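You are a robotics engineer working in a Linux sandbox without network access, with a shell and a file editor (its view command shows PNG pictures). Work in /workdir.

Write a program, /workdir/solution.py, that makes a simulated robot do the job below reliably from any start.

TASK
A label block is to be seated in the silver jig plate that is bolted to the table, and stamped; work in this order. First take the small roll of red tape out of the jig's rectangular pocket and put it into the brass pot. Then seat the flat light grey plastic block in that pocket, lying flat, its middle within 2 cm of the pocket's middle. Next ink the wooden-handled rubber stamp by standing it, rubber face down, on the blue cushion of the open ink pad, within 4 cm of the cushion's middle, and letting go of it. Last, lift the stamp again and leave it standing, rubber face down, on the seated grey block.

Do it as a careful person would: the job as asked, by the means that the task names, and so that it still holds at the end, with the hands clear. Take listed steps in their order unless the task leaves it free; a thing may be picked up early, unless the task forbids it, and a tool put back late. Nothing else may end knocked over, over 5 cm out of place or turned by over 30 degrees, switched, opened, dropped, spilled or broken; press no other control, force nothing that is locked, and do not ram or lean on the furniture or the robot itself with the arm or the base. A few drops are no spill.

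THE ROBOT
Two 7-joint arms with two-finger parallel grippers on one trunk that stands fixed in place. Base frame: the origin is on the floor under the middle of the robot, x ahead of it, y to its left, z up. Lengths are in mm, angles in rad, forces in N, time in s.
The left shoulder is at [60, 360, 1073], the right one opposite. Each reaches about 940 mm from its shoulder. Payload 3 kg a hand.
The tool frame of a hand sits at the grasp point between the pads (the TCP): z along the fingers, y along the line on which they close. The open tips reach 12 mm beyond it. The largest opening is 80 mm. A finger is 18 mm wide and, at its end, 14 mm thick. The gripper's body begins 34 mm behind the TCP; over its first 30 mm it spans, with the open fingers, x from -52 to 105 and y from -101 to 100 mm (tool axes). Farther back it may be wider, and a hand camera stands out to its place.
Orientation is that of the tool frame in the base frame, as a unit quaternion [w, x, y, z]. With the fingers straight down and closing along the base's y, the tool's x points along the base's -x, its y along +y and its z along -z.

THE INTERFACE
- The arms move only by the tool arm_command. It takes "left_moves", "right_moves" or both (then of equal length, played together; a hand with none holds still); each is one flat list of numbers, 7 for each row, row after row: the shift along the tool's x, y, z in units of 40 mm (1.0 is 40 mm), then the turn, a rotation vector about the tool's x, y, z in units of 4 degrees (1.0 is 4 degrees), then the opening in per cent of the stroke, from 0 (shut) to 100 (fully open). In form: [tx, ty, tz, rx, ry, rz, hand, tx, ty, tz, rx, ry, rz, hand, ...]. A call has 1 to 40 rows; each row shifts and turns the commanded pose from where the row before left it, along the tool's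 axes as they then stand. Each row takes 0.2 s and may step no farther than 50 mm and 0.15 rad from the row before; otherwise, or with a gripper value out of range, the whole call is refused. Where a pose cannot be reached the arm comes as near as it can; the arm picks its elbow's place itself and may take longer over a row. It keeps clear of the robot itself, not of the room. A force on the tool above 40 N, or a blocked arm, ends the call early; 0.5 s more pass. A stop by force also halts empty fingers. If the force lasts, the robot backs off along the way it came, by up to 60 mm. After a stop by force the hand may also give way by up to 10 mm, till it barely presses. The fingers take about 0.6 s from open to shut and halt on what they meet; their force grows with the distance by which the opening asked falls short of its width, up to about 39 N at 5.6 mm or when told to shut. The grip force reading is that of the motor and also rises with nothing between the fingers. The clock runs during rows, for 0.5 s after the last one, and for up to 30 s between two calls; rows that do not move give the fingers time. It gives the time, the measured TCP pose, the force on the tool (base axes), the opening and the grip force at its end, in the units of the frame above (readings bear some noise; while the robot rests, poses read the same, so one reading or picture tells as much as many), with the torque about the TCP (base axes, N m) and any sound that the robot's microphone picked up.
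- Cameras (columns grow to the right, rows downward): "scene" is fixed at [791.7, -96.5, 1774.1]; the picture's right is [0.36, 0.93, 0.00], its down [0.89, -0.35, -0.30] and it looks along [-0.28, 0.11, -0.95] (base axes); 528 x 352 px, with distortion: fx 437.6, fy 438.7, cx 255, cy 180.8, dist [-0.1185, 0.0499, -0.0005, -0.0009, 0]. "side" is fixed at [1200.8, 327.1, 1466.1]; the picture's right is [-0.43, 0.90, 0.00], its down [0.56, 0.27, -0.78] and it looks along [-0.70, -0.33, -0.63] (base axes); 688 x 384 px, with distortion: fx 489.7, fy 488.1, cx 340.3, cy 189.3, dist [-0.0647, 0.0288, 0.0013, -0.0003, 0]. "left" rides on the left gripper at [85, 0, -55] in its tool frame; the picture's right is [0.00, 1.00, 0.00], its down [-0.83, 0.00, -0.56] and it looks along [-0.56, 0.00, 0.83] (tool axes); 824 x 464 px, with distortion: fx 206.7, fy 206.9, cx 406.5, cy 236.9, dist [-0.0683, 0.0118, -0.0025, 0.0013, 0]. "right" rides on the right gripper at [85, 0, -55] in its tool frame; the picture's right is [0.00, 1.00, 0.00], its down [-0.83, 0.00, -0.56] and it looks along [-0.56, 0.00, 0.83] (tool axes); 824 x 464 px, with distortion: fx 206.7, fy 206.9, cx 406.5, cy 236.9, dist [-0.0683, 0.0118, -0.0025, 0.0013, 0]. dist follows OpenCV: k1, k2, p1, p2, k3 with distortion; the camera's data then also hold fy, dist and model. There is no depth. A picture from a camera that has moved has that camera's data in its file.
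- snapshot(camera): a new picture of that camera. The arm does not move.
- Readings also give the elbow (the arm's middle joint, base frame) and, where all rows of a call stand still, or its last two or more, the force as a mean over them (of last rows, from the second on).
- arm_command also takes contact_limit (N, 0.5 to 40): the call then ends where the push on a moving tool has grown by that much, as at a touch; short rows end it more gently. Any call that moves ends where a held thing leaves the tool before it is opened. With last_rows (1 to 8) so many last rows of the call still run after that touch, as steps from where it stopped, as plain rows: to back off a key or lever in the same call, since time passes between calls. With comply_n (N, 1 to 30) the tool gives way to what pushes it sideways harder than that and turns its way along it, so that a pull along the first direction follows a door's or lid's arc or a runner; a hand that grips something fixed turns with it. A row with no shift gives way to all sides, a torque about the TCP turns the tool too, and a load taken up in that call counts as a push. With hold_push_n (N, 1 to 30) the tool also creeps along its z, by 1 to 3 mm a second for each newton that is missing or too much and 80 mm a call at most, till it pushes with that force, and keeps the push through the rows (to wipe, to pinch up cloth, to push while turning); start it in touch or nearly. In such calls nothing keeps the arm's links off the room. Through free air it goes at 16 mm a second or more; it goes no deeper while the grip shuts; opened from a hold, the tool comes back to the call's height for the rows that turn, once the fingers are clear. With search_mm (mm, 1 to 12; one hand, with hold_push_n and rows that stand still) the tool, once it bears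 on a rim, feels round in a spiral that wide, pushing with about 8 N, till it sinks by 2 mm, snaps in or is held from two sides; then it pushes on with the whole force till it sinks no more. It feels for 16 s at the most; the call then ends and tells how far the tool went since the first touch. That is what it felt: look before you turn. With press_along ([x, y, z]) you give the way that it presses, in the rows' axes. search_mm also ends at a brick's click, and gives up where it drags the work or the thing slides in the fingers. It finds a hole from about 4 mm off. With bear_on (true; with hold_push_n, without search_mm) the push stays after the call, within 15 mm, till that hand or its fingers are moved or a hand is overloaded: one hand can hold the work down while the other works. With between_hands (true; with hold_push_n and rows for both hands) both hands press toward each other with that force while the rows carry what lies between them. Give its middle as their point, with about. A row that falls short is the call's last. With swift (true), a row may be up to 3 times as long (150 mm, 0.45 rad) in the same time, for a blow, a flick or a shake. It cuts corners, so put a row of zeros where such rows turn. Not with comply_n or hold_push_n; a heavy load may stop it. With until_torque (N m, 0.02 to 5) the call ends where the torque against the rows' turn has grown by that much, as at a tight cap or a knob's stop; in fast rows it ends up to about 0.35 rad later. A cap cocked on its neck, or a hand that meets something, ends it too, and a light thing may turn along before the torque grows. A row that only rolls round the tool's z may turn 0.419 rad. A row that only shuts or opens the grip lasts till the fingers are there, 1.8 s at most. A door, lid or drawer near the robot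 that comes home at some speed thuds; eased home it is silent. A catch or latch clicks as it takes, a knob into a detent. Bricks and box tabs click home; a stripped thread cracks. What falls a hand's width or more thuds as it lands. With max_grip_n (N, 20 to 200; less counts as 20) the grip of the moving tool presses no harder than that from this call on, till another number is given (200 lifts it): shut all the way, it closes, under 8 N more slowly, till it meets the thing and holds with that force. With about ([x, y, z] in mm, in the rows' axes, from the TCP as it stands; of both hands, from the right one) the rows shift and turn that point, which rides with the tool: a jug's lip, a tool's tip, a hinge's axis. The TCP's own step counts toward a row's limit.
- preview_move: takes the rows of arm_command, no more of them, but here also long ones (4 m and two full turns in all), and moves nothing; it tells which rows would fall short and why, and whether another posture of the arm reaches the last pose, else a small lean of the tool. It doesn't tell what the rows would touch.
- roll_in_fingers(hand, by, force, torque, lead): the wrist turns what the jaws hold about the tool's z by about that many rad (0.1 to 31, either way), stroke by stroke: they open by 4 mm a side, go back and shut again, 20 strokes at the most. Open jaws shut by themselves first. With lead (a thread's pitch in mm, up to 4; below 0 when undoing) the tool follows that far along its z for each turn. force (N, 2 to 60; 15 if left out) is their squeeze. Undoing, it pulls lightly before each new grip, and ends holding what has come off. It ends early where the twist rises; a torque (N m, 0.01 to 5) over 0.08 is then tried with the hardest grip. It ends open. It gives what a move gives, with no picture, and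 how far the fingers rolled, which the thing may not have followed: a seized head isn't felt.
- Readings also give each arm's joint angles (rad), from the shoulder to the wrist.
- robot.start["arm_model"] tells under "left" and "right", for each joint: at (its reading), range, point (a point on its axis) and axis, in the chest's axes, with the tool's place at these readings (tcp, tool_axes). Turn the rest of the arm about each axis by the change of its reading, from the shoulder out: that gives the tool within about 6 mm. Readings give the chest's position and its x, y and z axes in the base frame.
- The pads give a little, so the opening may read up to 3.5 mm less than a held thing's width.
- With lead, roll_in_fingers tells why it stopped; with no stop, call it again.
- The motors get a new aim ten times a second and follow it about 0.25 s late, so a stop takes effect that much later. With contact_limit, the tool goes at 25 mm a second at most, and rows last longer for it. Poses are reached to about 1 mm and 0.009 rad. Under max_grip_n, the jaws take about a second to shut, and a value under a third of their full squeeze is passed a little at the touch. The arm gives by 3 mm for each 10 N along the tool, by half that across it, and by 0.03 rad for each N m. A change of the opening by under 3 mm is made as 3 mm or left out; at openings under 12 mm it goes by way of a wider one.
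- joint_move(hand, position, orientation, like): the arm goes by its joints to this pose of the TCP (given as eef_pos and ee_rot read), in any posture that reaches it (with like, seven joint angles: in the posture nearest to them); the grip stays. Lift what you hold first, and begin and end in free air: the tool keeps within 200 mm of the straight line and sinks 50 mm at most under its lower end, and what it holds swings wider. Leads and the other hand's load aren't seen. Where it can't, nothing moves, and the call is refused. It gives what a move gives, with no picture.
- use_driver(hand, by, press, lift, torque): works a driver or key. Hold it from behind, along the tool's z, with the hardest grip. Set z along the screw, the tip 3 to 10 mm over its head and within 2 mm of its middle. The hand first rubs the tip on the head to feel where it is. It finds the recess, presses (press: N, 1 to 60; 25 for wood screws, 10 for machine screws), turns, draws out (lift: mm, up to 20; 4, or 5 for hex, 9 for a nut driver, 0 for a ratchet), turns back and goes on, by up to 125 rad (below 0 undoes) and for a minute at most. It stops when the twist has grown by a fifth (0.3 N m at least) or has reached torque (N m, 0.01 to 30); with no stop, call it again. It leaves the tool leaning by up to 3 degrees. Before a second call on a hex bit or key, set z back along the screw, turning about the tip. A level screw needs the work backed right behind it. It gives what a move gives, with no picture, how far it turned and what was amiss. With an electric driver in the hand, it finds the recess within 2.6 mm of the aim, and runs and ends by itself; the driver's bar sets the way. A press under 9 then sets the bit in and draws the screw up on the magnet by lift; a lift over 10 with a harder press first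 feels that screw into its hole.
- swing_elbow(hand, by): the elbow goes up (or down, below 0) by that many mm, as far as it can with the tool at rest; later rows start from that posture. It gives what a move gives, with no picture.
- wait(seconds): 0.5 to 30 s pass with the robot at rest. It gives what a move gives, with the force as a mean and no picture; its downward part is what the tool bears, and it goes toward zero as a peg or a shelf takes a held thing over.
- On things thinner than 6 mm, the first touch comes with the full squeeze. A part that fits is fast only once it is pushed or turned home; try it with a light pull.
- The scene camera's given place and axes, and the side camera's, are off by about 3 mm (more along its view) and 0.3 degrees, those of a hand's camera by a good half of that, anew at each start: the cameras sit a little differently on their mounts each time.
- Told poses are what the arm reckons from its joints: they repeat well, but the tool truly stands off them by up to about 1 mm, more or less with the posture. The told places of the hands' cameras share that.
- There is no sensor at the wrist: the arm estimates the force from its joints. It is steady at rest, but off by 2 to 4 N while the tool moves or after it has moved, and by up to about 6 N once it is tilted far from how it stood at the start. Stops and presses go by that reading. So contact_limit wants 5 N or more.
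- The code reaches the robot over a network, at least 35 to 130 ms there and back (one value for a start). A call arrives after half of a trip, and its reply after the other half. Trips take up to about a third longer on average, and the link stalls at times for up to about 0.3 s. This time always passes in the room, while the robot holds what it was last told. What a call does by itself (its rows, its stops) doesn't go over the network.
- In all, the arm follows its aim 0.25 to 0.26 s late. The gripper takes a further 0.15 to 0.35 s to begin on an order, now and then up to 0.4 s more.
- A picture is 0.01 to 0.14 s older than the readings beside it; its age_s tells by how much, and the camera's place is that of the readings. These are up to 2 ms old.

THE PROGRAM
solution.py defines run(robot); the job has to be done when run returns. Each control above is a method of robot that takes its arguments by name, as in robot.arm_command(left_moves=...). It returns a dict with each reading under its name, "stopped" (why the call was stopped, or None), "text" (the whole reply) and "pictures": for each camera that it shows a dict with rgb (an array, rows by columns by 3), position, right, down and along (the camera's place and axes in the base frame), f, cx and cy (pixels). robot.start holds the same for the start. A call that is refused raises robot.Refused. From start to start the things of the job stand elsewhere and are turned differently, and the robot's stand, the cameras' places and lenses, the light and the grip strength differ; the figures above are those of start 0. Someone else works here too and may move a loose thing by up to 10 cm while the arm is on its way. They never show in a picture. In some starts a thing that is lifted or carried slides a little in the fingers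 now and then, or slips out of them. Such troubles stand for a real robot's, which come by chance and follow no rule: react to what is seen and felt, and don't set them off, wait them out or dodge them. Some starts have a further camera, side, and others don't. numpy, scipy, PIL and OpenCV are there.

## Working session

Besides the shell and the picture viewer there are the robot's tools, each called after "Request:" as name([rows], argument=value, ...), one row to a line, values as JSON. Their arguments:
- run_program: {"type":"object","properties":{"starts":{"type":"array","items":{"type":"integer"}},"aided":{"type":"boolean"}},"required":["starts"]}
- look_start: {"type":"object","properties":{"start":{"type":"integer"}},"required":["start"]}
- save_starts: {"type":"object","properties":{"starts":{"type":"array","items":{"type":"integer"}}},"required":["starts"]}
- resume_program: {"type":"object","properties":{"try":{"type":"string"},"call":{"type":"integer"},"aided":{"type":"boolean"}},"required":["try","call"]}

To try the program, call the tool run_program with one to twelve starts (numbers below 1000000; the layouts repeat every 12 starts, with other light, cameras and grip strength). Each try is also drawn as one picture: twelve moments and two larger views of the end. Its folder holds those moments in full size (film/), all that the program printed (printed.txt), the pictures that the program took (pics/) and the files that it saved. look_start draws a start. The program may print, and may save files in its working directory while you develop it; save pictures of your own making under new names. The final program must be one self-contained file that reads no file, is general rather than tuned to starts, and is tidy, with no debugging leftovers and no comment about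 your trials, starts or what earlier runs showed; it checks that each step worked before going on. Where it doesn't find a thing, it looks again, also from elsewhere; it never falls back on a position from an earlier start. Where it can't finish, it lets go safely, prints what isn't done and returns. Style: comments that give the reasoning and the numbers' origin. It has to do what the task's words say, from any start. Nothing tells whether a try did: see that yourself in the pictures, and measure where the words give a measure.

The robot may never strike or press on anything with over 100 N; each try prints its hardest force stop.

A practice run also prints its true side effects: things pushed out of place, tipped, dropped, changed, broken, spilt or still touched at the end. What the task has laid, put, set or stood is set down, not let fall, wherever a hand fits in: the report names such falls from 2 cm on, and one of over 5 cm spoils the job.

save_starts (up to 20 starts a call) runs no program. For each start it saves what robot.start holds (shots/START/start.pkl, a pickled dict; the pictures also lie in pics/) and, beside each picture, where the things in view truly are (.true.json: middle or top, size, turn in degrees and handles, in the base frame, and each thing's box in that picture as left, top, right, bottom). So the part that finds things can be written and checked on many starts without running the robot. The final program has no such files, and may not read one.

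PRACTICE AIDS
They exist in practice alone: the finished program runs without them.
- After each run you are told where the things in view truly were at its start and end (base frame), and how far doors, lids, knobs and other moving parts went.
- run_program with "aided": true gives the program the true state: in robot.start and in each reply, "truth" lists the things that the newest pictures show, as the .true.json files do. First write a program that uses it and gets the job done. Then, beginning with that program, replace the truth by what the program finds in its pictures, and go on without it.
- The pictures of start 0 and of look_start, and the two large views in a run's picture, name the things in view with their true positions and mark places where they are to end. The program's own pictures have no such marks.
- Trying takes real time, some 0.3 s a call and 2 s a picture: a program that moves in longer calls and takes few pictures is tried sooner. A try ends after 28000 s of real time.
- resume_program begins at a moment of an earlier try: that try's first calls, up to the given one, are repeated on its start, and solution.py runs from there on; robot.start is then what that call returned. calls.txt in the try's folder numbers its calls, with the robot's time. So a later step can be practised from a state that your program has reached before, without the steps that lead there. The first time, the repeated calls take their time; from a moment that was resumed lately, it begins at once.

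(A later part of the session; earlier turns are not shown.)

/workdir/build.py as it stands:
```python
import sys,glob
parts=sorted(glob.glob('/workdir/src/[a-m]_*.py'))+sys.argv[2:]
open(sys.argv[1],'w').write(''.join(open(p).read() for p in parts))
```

Request:
run_program(starts=[90000,97278,99704,8011,8005,8014,8015,8007,8013,8008], aided=true)

```text
start 90000: the program ran to its end; ended at 306 s after 151 calls; force stops 0; side effects: none; picture: runs/053_start90000/film.png
truly, at the start (base frame, mm): insulating tape middle [656.0, -194.0, 799.0], turned 28.0 degrees; brass oil pot middle [682.0, 135.0, 820.0], turned 138.0 degrees; plastic test coupon middle [630.0, -14.0, 786.0], turned -90.0 degrees; pocket of the coupon jig top [660.0, -200.0, 790.0], turned -90.0 degrees; rubber stamp middle [802.0, 83.0, 819.0], turned -7.0 degrees; ink pad top [634.0, 289.0, 794.0], turned 38.0 degrees; ink pad middle [612.0, 317.0, 788.0], turned 38.0 degrees
truly, at the end (base frame, mm): insulating tape middle [682.0, 133.0, 815.0], turned 105.0 degrees; brass oil pot middle [682.0, 135.0, 820.0], turned 138.0 degrees; plastic test coupon middle [662.0, -200.0, 796.0], turned -90.0 degrees; pocket of the coupon jig top [660.0, -200.0, 790.0], turned -90.0 degrees; rubber stamp middle [660.0, -200.0, 841.0], turned 70.0 degrees; ink pad top [634.0, 289.0, 794.0], turned 38.0 degrees; red stop button middle [590.0, -650.0, 873.0], slid to -0.0 (shut 0.0, open 5.0); green start button middle [590.0, -585.0, 873.0], slid to -0.0 (shut 0.0, open 5.0); vacuum valve lever middle [595.0, -778.0, 889.0], turned to 0.0 degrees (shut 0.0, open 90.0)
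truly, parts that move: red stop button slides from 0 (shut) to 5 (open) mm: -0 at the start, -0 to -0 on the way, -0 at the end; green start button slides from 0 (shut) to 5 (open) mm: -0 at the start, -0 to -0 on the way, -0 at the end; vacuum valve lever turns from 0 (shut) to 90 (open) degrees: 0 at the start, 0 to 0 on the way, 0 at the end; speed dial turns from 0 (shut) to 270 (open) degrees: 90 at the start, 90 to 90 on the way, 90 at the end
All done.
END t 305.3 calls 151 cpu 43

start 97278: the program ran to its end; ended at 303 s after 159 calls; force stops 0; side effects: none; picture: runs/053_start97278/film.png
truly, at the start (base frame, mm): insulating tape middle [611.0, -208.0, 799.0], turned 176.0 degrees; brass oil pot middle [626.0, 147.0, 820.0], turned -98.0 degrees; plastic test coupon middle [567.0, -52.0, 786.0], turned -90.0 degrees; pocket of the coupon jig top [610.0, -200.0, 790.0], turned -90.0 degrees; rubber stamp middle [829.0, 102.0, 819.0], turned 112.0 degrees; ink pad top [671.0, 446.0, 794.0], turned 30.0 degrees; spindle tool middle [849.0, 373.0, 849.0], turned 43.0 degrees; ink pad middle [653.0, 477.0, 788.0], turned 30.0 degrees
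truly, at the end (base frame, mm): insulating tape middle [624.0, 149.0, 814.0], turned 150.0 degrees; brass oil pot middle [626.0, 147.0, 820.0], turned -98.0 degrees; plastic test coupon middle [609.0, -201.0, 796.0], turned -89.0 degrees; pocket of the coupon jig top [610.0, -200.0, 790.0], turned -90.0 degrees; rubber stamp middle [615.0, -199.0, 841.0], turned 96.0 degrees; ink pad top [671.0, 446.0, 794.0], turned 30.0 degrees; red stop button middle [540.0, -650.0, 873.0], slid to -0.0 (shut 0.0, open 5.0); green start button middle [540.0, -585.0, 873.0], slid to -0.0 (shut 0.0, open 5.0); vacuum valve lever middle [545.0, -778.0, 889.0], turned to 0.0 degrees (shut 0.0, open 90.0); speed dial middle [670.0, -620.0, 874.0], turned to 90.0 degrees (shut 0.0, open 270.0); vacuum pump switch middle [670.0, -760.0, 877.0], turned to 0.0 degrees (shut 0.0, open 90.0)
truly, parts that move: red stop button slides from 0 (shut) to 5 (open) mm: -0 at the start, -0 to -0 on the way, -0 at the end; green start button slides from 0 (shut) to 5 (open) mm: -0 at the start, -0 to -0 on the way, -0 at the end; vacuum valve lever turns from 0 (shut) to 90 (open) degrees: 0 at the start, 0 to 0 on the way, 0 at the end; speed dial turns from 0 (shut) to 270 (open) degrees: 90 at the start, 90 to 90 on the way, 90 at the end; vacuum pump switch turns from 0 (shut) to 90 (open) degrees: 0 at the start, 0 to 0 on the way, 0 at the end; spindle shaft turns from 0 (shut) to 360 (open) degrees: 0 at the start, 0 to 0 on the way, 0 at the end
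A setback: the stamp slipped out of the fingers.
All done.
END t 302.4 calls 159 cpu 38

start 99704: the program ran to its end; ended at 256 s after 142 calls; force stops 0; side effects: none; picture: runs/053_start99704/film.png
truly, at the start (base frame, mm): insulating tape middle [649.0, -246.0, 799.0], turned 135.0 degrees; brass oil pot middle [670.0, 100.0, 820.0], turned -90.0 degrees; plastic test coupon middle [597.0, -47.0, 786.0], turned -90.0 degrees; pocket of the coupon jig top [660.0, -250.0, 790.0], turned -90.0 degrees; rubber stamp middle [854.0, 10.0, 819.0], turned 4.0 degrees; ink pad top [696.0, 220.0, 794.0], turned 30.0 degrees; ink pad middle [678.0, 251.0, 788.0], turned 30.0 degrees; spindle tool middle [899.0, 323.0, 849.0], turned 43.0 degrees; green start button middle [590.0, -635.0, 873.0], slid to -0.0 (shut 0.0, open 5.0)
truly, at the end (base frame, mm): insulating tape middle [673.0, 100.0, 815.0], turned 31.0 degrees; brass oil pot middle [670.0, 100.0, 820.0], turned -90.0 degrees; plastic test coupon middle [662.0, -250.0, 796.0], turned -90.0 degrees; pocket of the coupon jig top [660.0, -250.0, 790.0], turned -90.0 degrees; rubber stamp middle [661.0, -252.0, 841.0], turned 59.0 degrees; ink pad top [696.0, 220.0, 794.0], turned 30.0 degrees; green start button middle [590.0, -635.0, 873.0], slid to -0.0 (shut 0.0, open 5.0); red stop button middle [590.0, -700.0, 873.0], slid to -0.0 (shut 0.0, open 5.0); vacuum valve lever middle [595.0, -828.0, 889.0], turned to 0.0 degrees (shut 0.0, open 90.0)
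truly, parts that move: green start button slides from 0 (shut) to 5 (open) mm: -0 at the start, -0 to -0 on the way, -0 at the end; red stop button slides from 0 (shut) to 5 (open) mm: -0 at the start, -0 to -0 on the way, -0 at the end; vacuum valve lever turns from 0 (shut) to 90 (open) degrees: 0 at the start, 0 to 0 on the way, 0 at the end; speed dial turns from 0 (shut) to 270 (open) degrees: 90 at the start, 90 to 90 on the way, 90 at the end
All done.
END t 256.1 calls 142 cpu 36

start 8011: the program ran to its end; ended at 271 s after 141 calls; force stops 0; side effects: none; picture: runs/053_start8011/film.png
truly, at the start (base frame, mm): insulating tape middle [708.0, -319.0, 799.0], turned 152.0 degrees; brass oil pot middle [778.0, 60.0, 820.0], turned 51.0 degrees; plastic test coupon middle [639.0, -114.0, 786.0], turned -90.0 degrees; pocket of the coupon jig top [710.0, -300.0, 790.0], turned -90.0 degrees; rubber stamp middle [737.0, -61.0, 819.0], turned -109.0 degrees; ink pad top [709.0, 192.0, 794.0], turned -20.0 degrees; ink pad middle [721.0, 226.0, 788.0], turned -20.0 degrees
truly, at the end (base frame, mm): insulating tape middle [778.0, 62.0, 815.0], turned -105.0 degrees; brass oil pot middle [778.0, 60.0, 820.0], turned 51.0 degrees; plastic test coupon middle [712.0, -301.0, 796.0], turned -90.0 degrees; pocket of the coupon jig top [710.0, -300.0, 790.0], turned -90.0 degrees; rubber stamp middle [709.0, -299.0, 841.0], turned 90.0 degrees; ink pad top [709.0, 192.0, 794.0], turned -20.0 degrees; green start button middle [640.0, -685.0, 873.0], slid to -0.0 (shut 0.0, open 5.0); red stop button middle [640.0, -750.0, 873.0], slid to -0.0 (shut 0.0, open 5.0)
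truly, parts that move: green start button slides from 0 (shut) to 5 (open) mm: -0 at the start, -0 to -0 on the way, -0 at the end; red stop button slides from 0 (shut) to 5 (open) mm: -0 at the start, -0 to -0 on the way, -0 at the end; speed dial turns from 0 (shut) to 270 (open) degrees: 90 at the start, 90 to 90 on the way, 90 at the end; spindle shaft turns from 0 (shut) to 360 (open) degrees: 0 at the start, 0 to 0 on the way, 0 at the end
All done.
END t 270.6 calls 141 cpu 34

start 8005: the program ran to its end; ended at 303 s after 155 calls; force stops 0; side effects: none; picture: runs/053_start8005/film.png
truly, at the start (base frame, mm): insulating tape middle [664.0, -252.0, 799.0], turned -23.0 degrees; brass oil pot middle [814.0, 12.0, 820.0], turned -179.0 degrees; plastic test coupon middle [586.0, 109.0, 786.0], turned -90.0 degrees; pocket of the coupon jig top [660.0, -250.0, 790.0], turned -90.0 degrees; rubber stamp middle [737.0, 157.0, 819.0], turned -64.0 degrees; ink pad top [620.0, 313.0, 794.0], turned -172.0 degrees; ink pad middle [625.0, 277.0, 788.0], turned -172.0 degrees
truly, at the end (base frame, mm): insulating tape middle [813.0, 13.0, 815.0], turned -17.0 degrees; brass oil pot middle [812.0, 13.0, 820.0], turned 179.0 degrees; plastic test coupon middle [662.0, -251.0, 796.0], turned -90.0 degrees; pocket of the coupon jig top [660.0, -250.0, 790.0], turned -90.0 degrees; rubber stamp middle [662.0, -253.0, 841.0], turned -90.0 degrees; ink pad top [620.0, 313.0, 794.0], turned -172.0 degrees; green start button middle [590.0, -635.0, 873.0], slid to -0.0 (shut 0.0, open 5.0); red stop button middle [590.0, -700.0, 873.0], slid to -0.0 (shut 0.0, open 5.0); vacuum valve lever middle [595.0, -828.0, 889.0], turned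 to 0.0 degrees (shut 0.0, open 90.0)
truly, parts that move: green start button slides from 0 (shut) to 5 (open) mm: -0 at the start, -0 to -0 on the way, -0 at the end; red stop button slides from 0 (shut) to 5 (open) mm: -0 at the start, -0 to -0 on the way, -0 at the end; vacuum valve lever turns from 0 (shut) to 90 (open) degrees: 0 at the start, 0 to 0 on the way, 0 at the end; speed dial turns from 0 (shut) to 270 (open) degrees: 90 at the start, 90 to 90 on the way, 90 at the end; spindle shaft turns from 0 (shut) to 360 (open) degrees: 0 at the start, 0 to 0 on the way, 0 at the end
A setback: the tape slipped out of the fingers.
All done.
END t 302.6 calls 155 cpu 41

start 8014: the program ran to its end; ended at 288 s after 158 calls; force stops 0; side effects: none; picture: runs/053_start8014/film.png
truly, at the start (base frame, mm): insulating tape middle [660.0, -231.0, 799.0], turned -90.0 degrees; brass oil pot middle [634.0, 80.0, 820.0], turned -131.0 degrees; plastic test coupon middle [612.0, -76.0, 786.0], turned -90.0 degrees; pocket of the coupon jig top [660.0, -250.0, 790.0], turned -90.0 degrees; rubber stamp middle [871.0, 18.0, 819.0], turned -155.0 degrees; ink pad top [661.0, 350.0, 794.0], turned -159.0 degrees; ink pad middle [674.0, 316.0, 788.0], turned -159.0 degrees; spindle tool middle [899.0, 323.0, 849.0], turned 43.0 degrees; green start button middle [590.0, -635.0, 873.0], slid to -0.0 (shut 0.0, open 5.0)
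truly, at the end (base frame, mm): insulating tape middle [634.0, 82.0, 814.0], turned -90.0 degrees; brass oil pot middle [634.0, 80.0, 820.0], turned -131.0 degrees; plastic test coupon middle [662.0, -250.0, 796.0], turned -90.0 degrees; pocket of the coupon jig top [660.0, -250.0, 790.0], turned -90.0 degrees; rubber stamp middle [663.0, -250.0, 841.0], turned -92.0 degrees; ink pad top [661.0, 350.0, 794.0], turned -159.0 degrees; green start button middle [590.0, -635.0, 873.0], slid to -0.0 (shut 0.0, open 5.0); red stop button middle [590.0, -700.0, 873.0], slid to -0.0 (shut 0.0, open 5.0); vacuum valve lever middle [595.0, -828.0, 889.0], turned to 0.0 degrees (shut 0.0, open 90.0)
truly, parts that move: green start button slides from 0 (shut) to 5 (open) mm: -0 at the start, -0 to -0 on the way, -0 at the end; red stop button slides from 0 (shut) to 5 (open) mm: -0 at the start, -0 to -0 on the way, -0 at the end; vacuum valve lever turns from 0 (shut) to 90 (open) degrees: 0 at the start, 0 to 0 on the way, 0 at the end; speed dial turns from 0 (shut) to 270 (open) degrees: 90 at the start, 90 to 90 on the way, 90 at the end; spindle shaft turns from 0 (shut) to 360 (open) degrees: 0 at the start, 0 to 0 on the way, 0 at the end
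All done.
END t 288.2 calls 158 cpu 46

start 8015: the program ran to its end; ended at 266 s after 140 calls; force stops 0; side effects: none; picture: runs/053_start8015/film.png
truly, at the start (base frame, mm): insulating tape middle [717.0, -239.0, 799.0], turned -150.0 degrees; brass oil pot middle [729.0, 170.0, 820.0], turned -166.0 degrees; plastic test coupon middle [647.0, -63.0, 786.0], turned -90.0 degrees; pocket of the coupon jig top [710.0, -250.0, 790.0], turned -90.0 degrees; rubber stamp middle [873.0, -9.0, 819.0], turned -127.0 degrees; ink pad top [648.0, 276.0, 794.0], turned 0.0 degrees; ink pad middle [648.0, 312.0, 788.0], turned 0.0 degrees; spindle tool middle [949.0, 323.0, 849.0], turned 43.0 degrees
truly, at the end (base frame, mm): insulating tape middle [729.0, 172.0, 815.0], turned 75.0 degrees; brass oil pot middle [729.0, 170.0, 820.0], turned -166.0 degrees; plastic test coupon middle [712.0, -251.0, 796.0], turned -90.0 degrees; pocket of the coupon jig top [710.0, -250.0, 790.0], turned -90.0 degrees; rubber stamp middle [711.0, -251.0, 841.0], turned -91.0 degrees; ink pad top [648.0, 276.0, 794.0], turned 0.0 degrees; green start button middle [640.0, -635.0, 873.0], slid to -0.0 (shut 0.0, open 5.0); red stop button middle [640.0, -700.0, 873.0], slid to -0.0 (shut 0.0, open 5.0); vacuum valve lever middle [645.0, -828.0, 889.0], turned to 0.0 degrees (shut 0.0, open 90.0)
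truly, parts that move: green start button slides from 0 (shut) to 5 (open) mm: -0 at the start, -0 to -0 on the way, -0 at the end; red stop button slides from 0 (shut) to 5 (open) mm: -0 at the start, -0 to -0 on the way, -0 at the end; vacuum valve lever turns from 0 (shut) to 90 (open) degrees: 0 at the start, 0 to 0 on the way, 0 at the end; speed dial turns from 0 (shut) to 270 (open) degrees: 90 at the start, 90 to 90 on the way, 90 at the end; spindle shaft turns from 0 (shut) to 360 (open) degrees: 0 at the start, 0 to 0 on the way, 0 at the end
All done.
END t 265.4 calls 140 cpu 34

start 8007: the program ran to its end; ended at 234 s after 138 calls; force stops 0; side effects: none; picture: runs/053_start8007/film.png
truly, at the start (base frame, mm): insulating tape middle [609.0, -232.0, 799.0], turned -128.0 degrees; brass oil pot middle [665.0, 80.0, 820.0], turned -81.0 degrees; plastic test coupon middle [575.0, -56.0, 786.0], turned -90.0 degrees; pocket of the coupon jig top [610.0, -250.0, 790.0], turned -90.0 degrees; rubber stamp middle [773.0, 39.0, 819.0], turned -109.0 degrees; ink pad top [517.0, 211.0, 794.0], turned -87.0 degrees; ink pad middle [553.0, 213.0, 788.0], turned -87.0 degrees; spindle tool middle [849.0, 323.0, 849.0], turned 43.0 degrees
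truly, at the end (base frame, mm): insulating tape middle [668.0, 80.0, 815.0], turned -150.0 degrees; brass oil pot middle [665.0, 80.0, 820.0], turned -81.0 degrees; plastic test coupon middle [612.0, -249.0, 796.0], turned -90.0 degrees; pocket of the coupon jig top [610.0, -250.0, 790.0], turned -90.0 degrees; rubber stamp middle [610.0, -249.0, 841.0], turned -92.0 degrees; ink pad top [517.0, 211.0, 794.0], turned -87.0 degrees; green start button middle [540.0, -635.0, 873.0], slid to -0.0 (shut 0.0, open 5.0); red stop button middle [540.0, -700.0, 873.0], slid to -0.0 (shut 0.0, open 5.0); vacuum valve lever middle [545.0, -828.0, 889.0], turned to 0.0 degrees (shut 0.0, open 90.0); speed dial middle [670.0, -670.0, 874.0], turned to 90.0 degrees (shut 0.0, open 270.0)
truly, parts that move: green start button slides from 0 (shut) to 5 (open) mm: -0 at the start, -0 to -0 on the way, -0 at the end; red stop button slides from 0 (shut) to 5 (open) mm: -0 at the start, -0 to -0 on the way, -0 at the end; vacuum valve lever turns from 0 (shut) to 90 (open) degrees: 0 at the start, 0 to 0 on the way, 0 at the end; speed dial turns from 0 (shut) to 270 (open) degrees: 90 at the start, 90 to 90 on the way, 90 at the end
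All done.
END t 233.4 calls 138 cpu 35

start 8013: the program ran to its end; ended at 301 s after 153 calls; force stops 0; side effects: none; picture: runs/053_start8013/film.png
truly, at the start (base frame, mm): insulating tape middle [670.0, -281.0, 799.0], turned -109.0 degrees; brass oil pot middle [715.0, 131.0, 820.0], turned -9.0 degrees; plastic test coupon middle [597.0, 117.0, 786.0], turned -90.0 degrees; pocket of the coupon jig top [660.0, -250.0, 790.0], turned -90.0 degrees; rubber stamp middle [742.0, -82.0, 819.0], turned 130.0 degrees; ink pad top [662.0, 274.0, 794.0], turned -57.0 degrees; ink pad middle [692.0, 294.0, 788.0], turned -57.0 degrees; green start button middle [590.0, -635.0, 873.0], slid to -0.0 (shut 0.0, open 5.0); speed dial middle [720.0, -670.0, 874.0], turned to 90.0 degrees (shut 0.0, open 270.0)
truly, at the end (base frame, mm): insulating tape middle [716.0, 129.0, 815.0], turned 30.0 degrees; brass oil pot middle [715.0, 131.0, 820.0], turned -9.0 degrees; plastic test coupon middle [662.0, -250.0, 796.0], turned -90.0 degrees; pocket of the coupon jig top [660.0, -250.0, 790.0], turned -90.0 degrees; rubber stamp middle [659.0, -250.0, 841.0], turned 94.0 degrees; ink pad top [662.0, 274.0, 794.0], turned -57.0 degrees; green start button middle [590.0, -635.0, 873.0], slid to -0.0 (shut 0.0, open 5.0); red stop button middle [590.0, -700.0, 873.0], slid to -0.0 (shut 0.0, open 5.0); vacuum valve lever middle [595.0, -828.0, 889.0], turned to 0.0 degrees (shut 0.0, open 90.0)
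truly, parts that move: green start button slides from 0 (shut) to 5 (open) mm: -0 at the start, -0 to -0 on the way, -0 at the end; speed dial turns from 0 (shut) to 270 (open) degrees: 90 at the start, 90 to 90 on the way, 90 at the end; red stop button slides from 0 (shut) to 5 (open) mm: -0 at the start, -0 to -0 on the way, -0 at the end; vacuum valve lever turns from 0 (shut) to 90 (open) degrees: 0 at the start, 0 to 0 on the way, 0 at the end; spindle shaft turns from 0 (shut) to 360 (open) degrees: 0 at the start, 0 to 0 on the way, 0 at the end
All done.
END t 301.4 calls 153 cpu 45

start 8008: the program ran to its end; ended at 288 s after 141 calls; force stops 0; side effects: none; picture: runs/053_start8008/film.png
truly, at the start (base frame, mm): insulating tape middle [702.0, -225.0, 799.0], turned 136.0 degrees; brass oil pot middle [745.0, 197.0, 820.0], turned 11.0 degrees; plastic test coupon middle [668.0, 33.0, 786.0], turned -90.0 degrees; pocket of the coupon jig top [710.0, -200.0, 790.0], turned -90.0 degrees; rubber stamp middle [887.0, -9.0, 819.0], turned 52.0 degrees; ink pad top [712.0, 307.0, 794.0], turned 9.0 degrees; ink pad middle [706.0, 343.0, 788.0], turned 9.0 degrees; green start button middle [640.0, -585.0, 873.0], slid to -0.0 (shut 0.0, open 5.0)
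truly, at the end (base frame, mm): insulating tape middle [747.0, 198.0, 815.0], turned 1.0 degrees; brass oil pot middle [745.0, 197.0, 820.0], turned 11.0 degrees; plastic test coupon middle [712.0, -201.0, 796.0], turned -90.0 degrees; pocket of the coupon jig top [710.0, -200.0, 790.0], turned -90.0 degrees; rubber stamp middle [709.0, -201.0, 841.0], turned 70.0 degrees; ink pad top [712.0, 307.0, 794.0], turned 9.0 degrees; red stop button middle [640.0, -650.0, 873.0], slid to -0.0 (shut 0.0, open 5.0); green start button middle [640.0, -585.0, 873.0], slid to -0.0 (shut 0.0, open 5.0); vacuum valve lever middle [645.0, -778.0, 889.0], turned to 0.0 degrees (shut 0.0, open 90.0)
truly, parts that move: green start button slides from 0 (shut) to 5 (open) mm: -0 at the start, -0 to -0 on the way, -0 at the end; red stop button slides from 0 (shut) to 5 (open) mm: -0 at the start, -0 to -0 on the way, -0 at the end; vacuum valve lever turns from 0 (shut) to 90 (open) degrees: 0 at the start, 0 to 0 on the way, 0 at the end; speed dial turns from 0 (shut) to 270 (open) degrees: 90 at the start, 90 to 90 on the way, 90 at the end; spindle shaft turns from 0 (shut) to 360 (open) degrees: 0 at the start, 0 to 0 on the way, 0 at the end
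All done.
END t 287.4 calls 141 cpu 37
```

```bash
cd /workdir && python3 build.py solution.py && python3 dev/unused.py; awk 'length>120' solution.py; python3 -c "import solution"; wc solution.py; grep -n "debug\|truth\|open(" solution.py
```

```text
  2101  13671 108329 solution.py
```

```bash
cd /workdir && cat src/e_plan.py
```

```text
# ---------------------------------------------------------------- planning

HOVER = 60.0  # the hand looks once more from this far above a grip
# How far from the shoulder they can be delivered: into the pot the hand has to be upright, with the stamp it may lean.
REACH = {'tape': 800.0, 'stamp': 880.0}


def cost_of(option):
    return option[0]


def strain(arm, pose, points, obstacles):
    """How awkward a pose is, or None where it is out of reach or in something's way."""
    slack, twist = min(arm.slack(pose), arm.slack(shifted(pose, HOVER * UP))), abs(arm.twist(pose))
    if slack < 5 or twist > 152:
        return None
    wrist = arm.wrist(pose)  # with its bulge it takes 80 mm
    clearance = min(obstacles.clearance(placed(points, pose)),
                    obstacles.clearance(wrist[None]) - 80, wrist[2] - TABLE - 80)
    failures = sum(apart(pose, other) < 40 and np.abs(wrap(pose - other)[3:]).max() < 25 for other in arm.shunned)
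    if clearance < obstacles.margin or failures > 2:
        return None
    return max(35 - slack, 0) + 0.14 * max(30 - clearance, 0) ** 2 + 0.3 * max(twist - 110, 0) + 60 * failures


def stretch(arm, point, limit):
    """The cost of reaching out near to a limit, or beyond it."""
    distance = apart(arm.shoulder, point)
    return 0.1 * max(distance - limit + 100, 0) + 100 * (distance > limit)


def effort(start, end):
    """The cost of a move, on the scale of `strain`."""
    change = np.abs(end - start)
    return 0.02 * np.linalg.norm(change[:3]) + 0.05 * change[3] + 0.1 * change[4:].sum()


def ranked(arm, start, options, gap, obstacles, spread=15.0):
    """The possible ones of (cost, pose, note), cheapest first, with the move from
    start and their strain added; those dearer than the best by the spread are left out."""
    options = [(cost, arm.wound(pose), note) for cost, pose, note in options]
    options = sorted(((cost + effort(start, pose), pose, note) for cost, pose, note in options), key=cost_of)
    result, best = [], np.inf
    for cost, pose, note in options:
        if cost > best + spread:
            break
        extra = strain(arm, pose, hand_points(gap), obstacles)
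        if extra is not None:
            result.append((cost + extra, pose, note))
            best = min(best, cost + extra)
    return sorted(result, key=cost_of)


def taut(heights):
    """The lowest string that passes over all these heights."""
    heights, index = np.array(heights), np.arange(len(heights))
    for first, last in itertools.combinations(index, 2):
        span = index[first:last + 1]
        heights[span] = np.maximum(heights[span], np.interp(span, (first, last), heights[[first, last]]))
    return heights


def lanes(arm, bench, obstacles, line, level, width):
    """The poses of a straight line, each shifted aside by up to that width so as to risk least if the load slips.

    The farther it falls, the worse it lands, and worse still on something tall.  It ends some 40 mm away by
    tipping over, and half its fall more by bouncing; going over the bench's edge can't be made good at all.
    """
    offsets = np.arange(-width, width + 1, 25.0)
    grid = line[:, None] + np.outer(offsets, pose_at(heading(bearing(line[-1] - line[0]) + 90), 0))
    load = np.vstack(arm.held.parts())

    def risk(pose):
        pose = pose_at((*pose[:2], level(pose, 25.0)), *pose[3:])
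        body = placed(load, pose)
        fall, under = body[:, 2].min() - TABLE, np.append(body[:, :2].mean(axis=0), TABLE + 60)
        over_tall = obstacles.clearance(under[None]) < 15 and apart(under, line[-1]) > 70  # other than its goal
        return (20 + fall + 300 * over_tall + 100 * max(10 - arm.slack(pose), 0)
                + 700 * np.exp(-(on_map(bench.inside, under) / (40 + fall / 2)) ** 2))

    risks, aside = np.apply_along_axis(risk, 2, grid), np.abs(offsets[:, None] - offsets)
    lengths = np.hypot(aside, apart(line[0], line[1])) + 1e6 * (aside > 50)
    totals, choices = 1e9 * np.abs(offsets), []
    for before, after in zip(risks, risks[1:]):  # the cheapest way into each lane, step by step
        costs = totals + lengths * (before + after[:, None])
        totals = costs.min(axis=1)
        choices.append(costs.argmin(axis=1))
    chosen = itertools.accumulate(choices[::-1], lambda lane, choice: choice[lane], initial=len(offsets) // 2)
    return grid[np.arange(len(line)), list(chosen)[::-1]]


def paths(arm, bench, goal):
    """Ways to a pose over or round what stands between, the best first.

    An empty hand goes straight.  A load is carried low, so that it takes no harm if it
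    slips.  The stamp may slide down by 22 mm and still hang by the top of its knob.
    """
    start, held, hand = arm.pose, arm.held, hand_points(round(arm.gap))
    obstacles = bench.obstacles(but=[held.name] if held else [], with_top=True)
    points = np.vstack([hand, *(held.parts() if held else ())])
    sag = 22.0 * (np.arange(len(points)) >= len(hand)) * bool(held and held.name == 'stamp')
    line = np.array([start, *between(start, goal, 25.0, 7.0)])

    def level(pose, margin):
        return max(pose[2] + obstacles.lift(placed(points, pose), margin, sag), min(start[2], goal[2]))

    for width in (200, 100, 0) if held else (0,):
        way = lanes(arm, bench, obstacles, line, level, width) if width else line
        path = np.array([start, *(pose for leg in zip(way, way[1:]) for pose in between(*leg, 26.0, 8.0))])
        needed = np.array([level(pose, 15.0 if held else 25.0) for pose in path])
        needed = np.max([needed, np.append(needed[1:], 0), np.append(0, needed[:-1])], axis=0)
        needed[[0, -1]] = np.maximum(needed[[0, -1]], (start[2], goal[2]))
        steps = np.abs(np.subtract.outer(*[np.arange(len(path))] * 2))
        path[:, 2] = np.max(needed - 20 * steps, axis=1) if held else taut(needed)
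        yield [*path, goal]


def route(arm, bench, poses, spare=0.0):
    """The best way to the first of these poses that the arm can take from its present
    posture, so that it also gets through the others and up again.  Or None."""
    obstacles, beyond = bench.all_round(), [*poses[1:], arm.aloft(poses[-1])]
    return next((path for path in paths(arm, bench, poses[0])
                 if arm.chain.follow(arm.joints, [arm.pose, *path, *beyond], obstacles, spare) is not None), None)


YAWS = range(0, 360, 15)


def tips_below(pitch):
    """How far the fingers' lowest corners are under the TCP."""
    return TIP * math.cos(math.radians(pitch)) + 9 * math.sin(math.radians(abs(pitch)))


# Each of these yields (cost, the hand's pose, the thing as it would lie in the hand).


def grip_about(thing, point, yaw, pitch, depth):
    """A grip with the pads about a point and the fingers' lowest corners that deep under it."""
    pose = pose_at(point + (tips_below(pitch) - depth) * UP - 0.1 * pitch * heading(yaw), yaw, pitch)
    return pose, in_hand(thing, pose)


def grips_on_flat_tape(tape):
    """From outside, leaning by 30 degrees, so that a quarter turn stands it on edge with
    the hand still off the bench.  The fingers' lowest corners stay 6 mm above its underside."""
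    for yaw in YAWS:
        yield 0.0, *grip_about(Thing('tape', tape.at, turn('z', yaw)), tape.at, yaw, 30, 3.0)


def grips_on_standing_tape(tape):
    """By its faces, near the top of its wall: so it reaches the pot's floor while the
    gripper's body is still above the rim.  The ring is round, so any lean gives the same hold."""
    held = Thing('tape', (0, 0, 26), turn('x', 90))
    for side, pitch in itertools.product((90, -90), (0, 15, -15, 30, -30)):
        pose = pose_at(tape.at, bearing(tape.axes[:, 2]) + side, pitch)
        yield 0.2 * abs(pitch), shifted(pose, -axes_of(pose) @ held.at), held


def grips_on_standing_stamp(stamp):
    """By the round knob, from any side; leaning the hand adds up to 105 mm of reach."""
    for yaw, pitch in itertools.product(YAWS, (0, 15, -15, 30, -30, 45, -45, -55)):
        pose = pose_at(stamp.at + (KNOB - 2) * UP, yaw, pitch)
        yield 0.3 * abs(pitch), pose, in_hand(stamp, pose)


def grips_askew_on_stamp(stamp):
    """The same with the closing line tipped too, which turns the wide gripper edgewise to a
    tall neighbour.  Up to 25 degrees both pads still meet the knob, above its neck."""
    for yaw, pitch, roll in itertools.product(YAWS, (0, 15, -15, 30, -30, 45, -45), (12, -12, 25, -25)):
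        pose = pose_at(stamp.at + (KNOB - 2) * UP, yaw, pitch, roll)
        yield 0.3 * abs(pitch) + 0.6 * abs(roll), pose, in_hand(stamp, pose)


def grips_on_lying_stamp(stamp):
    """By the knob, from its end, leaning so that a quarter turn stands it up."""
    knob = stamp.at + KNOB * stamp.axes[:, 2]
    for (side, pitch), skew in itertools.product(((0, -35), (0, -45), (0, -55), (180, 35)), (0, 20, -20)):
        yaw = bearing(stamp.axes[:, 2]) + side + skew
        yield 0.5 * (abs(pitch + 45) + abs(skew)), *grip_about(stamp, knob, yaw, pitch, 9.0)


def grips_anyhow(thing):
    """Any hold that will do to carry the tape or the fallen stamp out of a bad place, lying as it lies."""
    axis = bearing(thing.axes[:, 2])
    if thing.name == 'tape' and thing.upright:
        holds = [(0, (0, 0, 0), YAWS)]
    elif thing.name == 'tape':  # if it has rolled against something, the free half of its rim will do
        holds = [(2 * abs(offset), (0, 0, offset), (axis, axis + 180)) for offset in (0, 6, -6)]
    else:  # the knob; the base by its length or its width; the base by its thickness, beside the neck
        holds = [(0, (0, 0, KNOB), np.add.outer((axis, axis + 180), (0, 20, -20)).ravel())]
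        holds += [(10 + 5 * across, (x, 0, 8.5), bearing(thing.axes[:, across]) + np.array([90, -90]))
                  for x, across in ((0, 0), (22, 1), (-22, 1), (22, 2), (-22, 2))
                  if abs(thing.axes[2, across]) < 0.1 and x * thing.axes[2, 0] > -5]
    for cost, point, yaws in holds:
        for yaw, pitch in itertools.product(yaws, (30, 15, 0, -15, -30, -45, -55)):
            yield cost + 0.2 * abs(pitch), *grip_about(thing, thing.at + thing.axes @ point, yaw, pitch,
                                                       3.0 if thing.upright else 9.0)


# Each of these yields (cost, the hand's pose with the thing set down, None).

def places_on_edge(held, rests):
    """The tape on edge.  The closing line stays level, and a tilt in the fingers is undone."""
    tilt = np.degrees(np.arctan2(-held.axes[0, 2], -held.axes[2, 2]))  # 30 as gripped flat
    side, pitches = (0, [wrap(tilt - 90, 180)]) if abs(held.axes[1, 2]) < 0.5 else (90, [0, 15, 30])
    for (cost, rest), pitch in itertools.product(rests, pitches):
        pose = pose_at(rest.at, bearing(rest.axes[:, 2]) + side, max(pitch, -64))
        yield cost + 0.2 * max(pitch, 0), shifted(pose, -axes_of(pose) @ held.at), None


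def places_in_pot(held, pot):
    """The fingers' roots have 5 mm of room in the mouth, so the hand may lean but little."""
    for yaw, pitch in itertools.product(YAWS, (0, 6, -6, 12, -12)):
        pose = pose_at(pot.at + (POT_FLOOR + TAPE_RADIUS) * UP, yaw, pitch)
        yield 2.0 * abs(pitch), shifted(pose, -axes_of(pose) @ held.at), None


def places_on_face(held, base, size):
    """The stamp on the cushion or the block, its whole rubber 4 mm in from the face's edges."""
    top = base.at + size[2] * UP
    for angle in (0, 10, -10, 20, -20, 30, -30, 45, -45, 60, -60, 90):
        reach = np.abs(turn('z', angle)[:2, :2]) @ (31, 16)
        room = np.array(size[:2]) / 2 - reach - 4
        if room.min() < 0:
            continue
        for flip, along, across in itertools.product((0, 180), (0, 1, -1), (0, 1, -1)):
            offset = np.minimum(room, (18, 10)) * (along, across)
            at = top + base.axes @ [*offset, 0]
            yield (0.25 * abs(angle) + 1.2 * np.linalg.norm(offset),
                   hand_for(held, at, turn('z', base.yaw + angle + flip)), None)


def places_on_bench(held, spots):
    for (cost, spot), yaw in itertools.product(spots, range(0, 360, 30)):
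        yield cost, hand_for(held, spot, turn('z', yaw)), None


def places_like(held, rests):
    for cost, rest in rests:
        yield cost, hand_for(held, rest.at, rest.axes), None


def views_from_above(point):
    """The camera at a point; straight under it, it sees no side faces of what lies there.
    It looks 34 degrees toward the fingers, so the hand leans the other way."""
    for yaw in range(0, 360, 30):
        pose = pose_at(point, yaw, -18)
        yield 0.0, shifted(pose, -axes_of(pose) @ CAMERA), None


def presses_on(block, spot, angles):
    """Both fingertips on the block about a spot, as far apart as it has room for."""
    for angle, pitch in itertools.product(angles, (0, 15, -15, 30, -30)):
        room = np.array(BLOCK[:2]) / 2 - np.abs(spot) - 12
        gap = min(2 * np.min(room / np.maximum(np.abs(heading(angle + 90)[:2]), 0.01)) - 14, 72)
        at = block.at + block.axes @ [*spot, 0] + (BLOCK[2] + tips_below(pitch)) * UP
        yield 0.2 * (72 - gap) + 0.5 * abs(pitch) + 3 * (pitch < 0), pose_at(at, block.yaw + angle, pitch), round(gap)


def presses_on_top(thing):
    """The shut fingertips on the tape, or on the fallen stamp's base or knob, which are both 32 mm thick."""
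    if thing.name == 'tape':
        tops = [(0, (*thing.at[:2], thing.parts()[0][:, 2].max()))]
    else:
        tops = [(cost, thing.at + thing.axes @ point + 16 * UP) for cost, point in (
            (0, (0, 0, 8.5)), (10, (22, 0, 8.5)), (10, (-22, 0, 8.5)), (20, (0, 0, KNOB)))]
    for (cost, top), yaw, pitch in itertools.product(tops, YAWS, (0, 15, -15, 30, -30, 45, -45)):
        yield cost + 0.3 * abs(pitch), pose_at(top + tips_below(pitch) * UP, yaw, pitch)


class Scoop:
    """The hand as it holds the block by its faces.

    Its fingers point along a heading and slope down; `side` says whether its
    camera is to their left (1) or their right (-1).
    """

    OVERHANG = 26.0  # of the block's 80 mm: its middle stays 14 mm on the bench
    BITE = 19.0      # how far the lower finger reaches under it, 7 mm short of the bench

    def __init__(self, arm, side, forward, slope):
        self.arm, self.side, self.forward = arm, side, heading(forward)
        self.angles = (forward - 90 * side, 0.0, -(90 - slope) * side)
        self.along = self.forward * np.cos(np.radians(slope)) - UP * np.sin(np.radians(slope))
        self.above = self.forward * np.sin(np.radians(slope)) + UP * np.cos(np.radians(slope))

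    def with_tip(self, point, gap):
        """The pose that has the lower fingertip's inner edge at a point."""
        return self.arm.wound(pose_at(point - TIP * self.along + gap / 2 * self.above, *self.angles))

    def with_far_edge(self, point):
        """The pose that has the held block's lower far edge at a point."""
        return self.with_tip(point - (BLOCK[1] - self.BITE) * self.along, BLOCK[2])

    def taking(self, middle):
        """The way to a block at the edge with the jaws 40 mm open: down beside the bench, in
        with the lower tip 14 mm under the block, up till that tips it, and away with it."""
        far_edge = middle + BLOCK[1] / 2 * self.forward
        under = self.with_tip(far_edge - (BLOCK[1] - self.BITE) * self.forward - 14 * UP, 40.0)
        before, grip = shifted(under, -35 * self.along), self.with_far_edge(far_edge)
        return [shifted(before, 50 * UP - 10 * self.forward), shifted(before, -10 * self.forward), before,
                under, grip, shifted(grip, 25 * UP + 30 * self.forward)]

    def laying(self, middle):
        """The way to lay the block: down on its far edge; then, with the jaws 48 mm open, the
        lower fingertip lets the near edge down along an arc, and is drawn out from under it."""
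        far_edge = middle + BLOCK[1] / 2 * self.forward
        down = self.with_far_edge(far_edge)
        arc = [self.with_tip(far_edge + reach * (np.sin(slope) * UP - np.cos(slope) * self.forward), 48.0)
               for slope, reach in zip(np.radians([30, 20, 13, 11]), (66, 70, 74, 78))]
        return [shifted(down, 25 * UP), down, *arc, shifted(arc[-1], -18 * self.forward),
                shifted(arc[-1], 60 * UP - 28 * self.forward)]


def grip_width(held):
    if held.name == 'tape':
        return TAPE_WIDTH if abs(held.axes[1, 2]) > 0.5 else 2 * TAPE_RADIUS
    if held.name == 'stamp':  # by its base or by its knob
        return np.abs(held.axes[1]) @ (62, 32, 17) if np.linalg.norm(held.at) < 40 else 30.0
    return BLOCK[2]


def opening_for(held):
    """The opening with which the fingers come to a thing and leave it."""
    return min(round(grip_width(held)) + 30, STROKE)
```

```bash
cd /workdir && cp solution.py dev/final_candidate_4.py && md5sum solution.py
```

```text
91742f69bc0318ac9751f9904e7be519  solution.py
```

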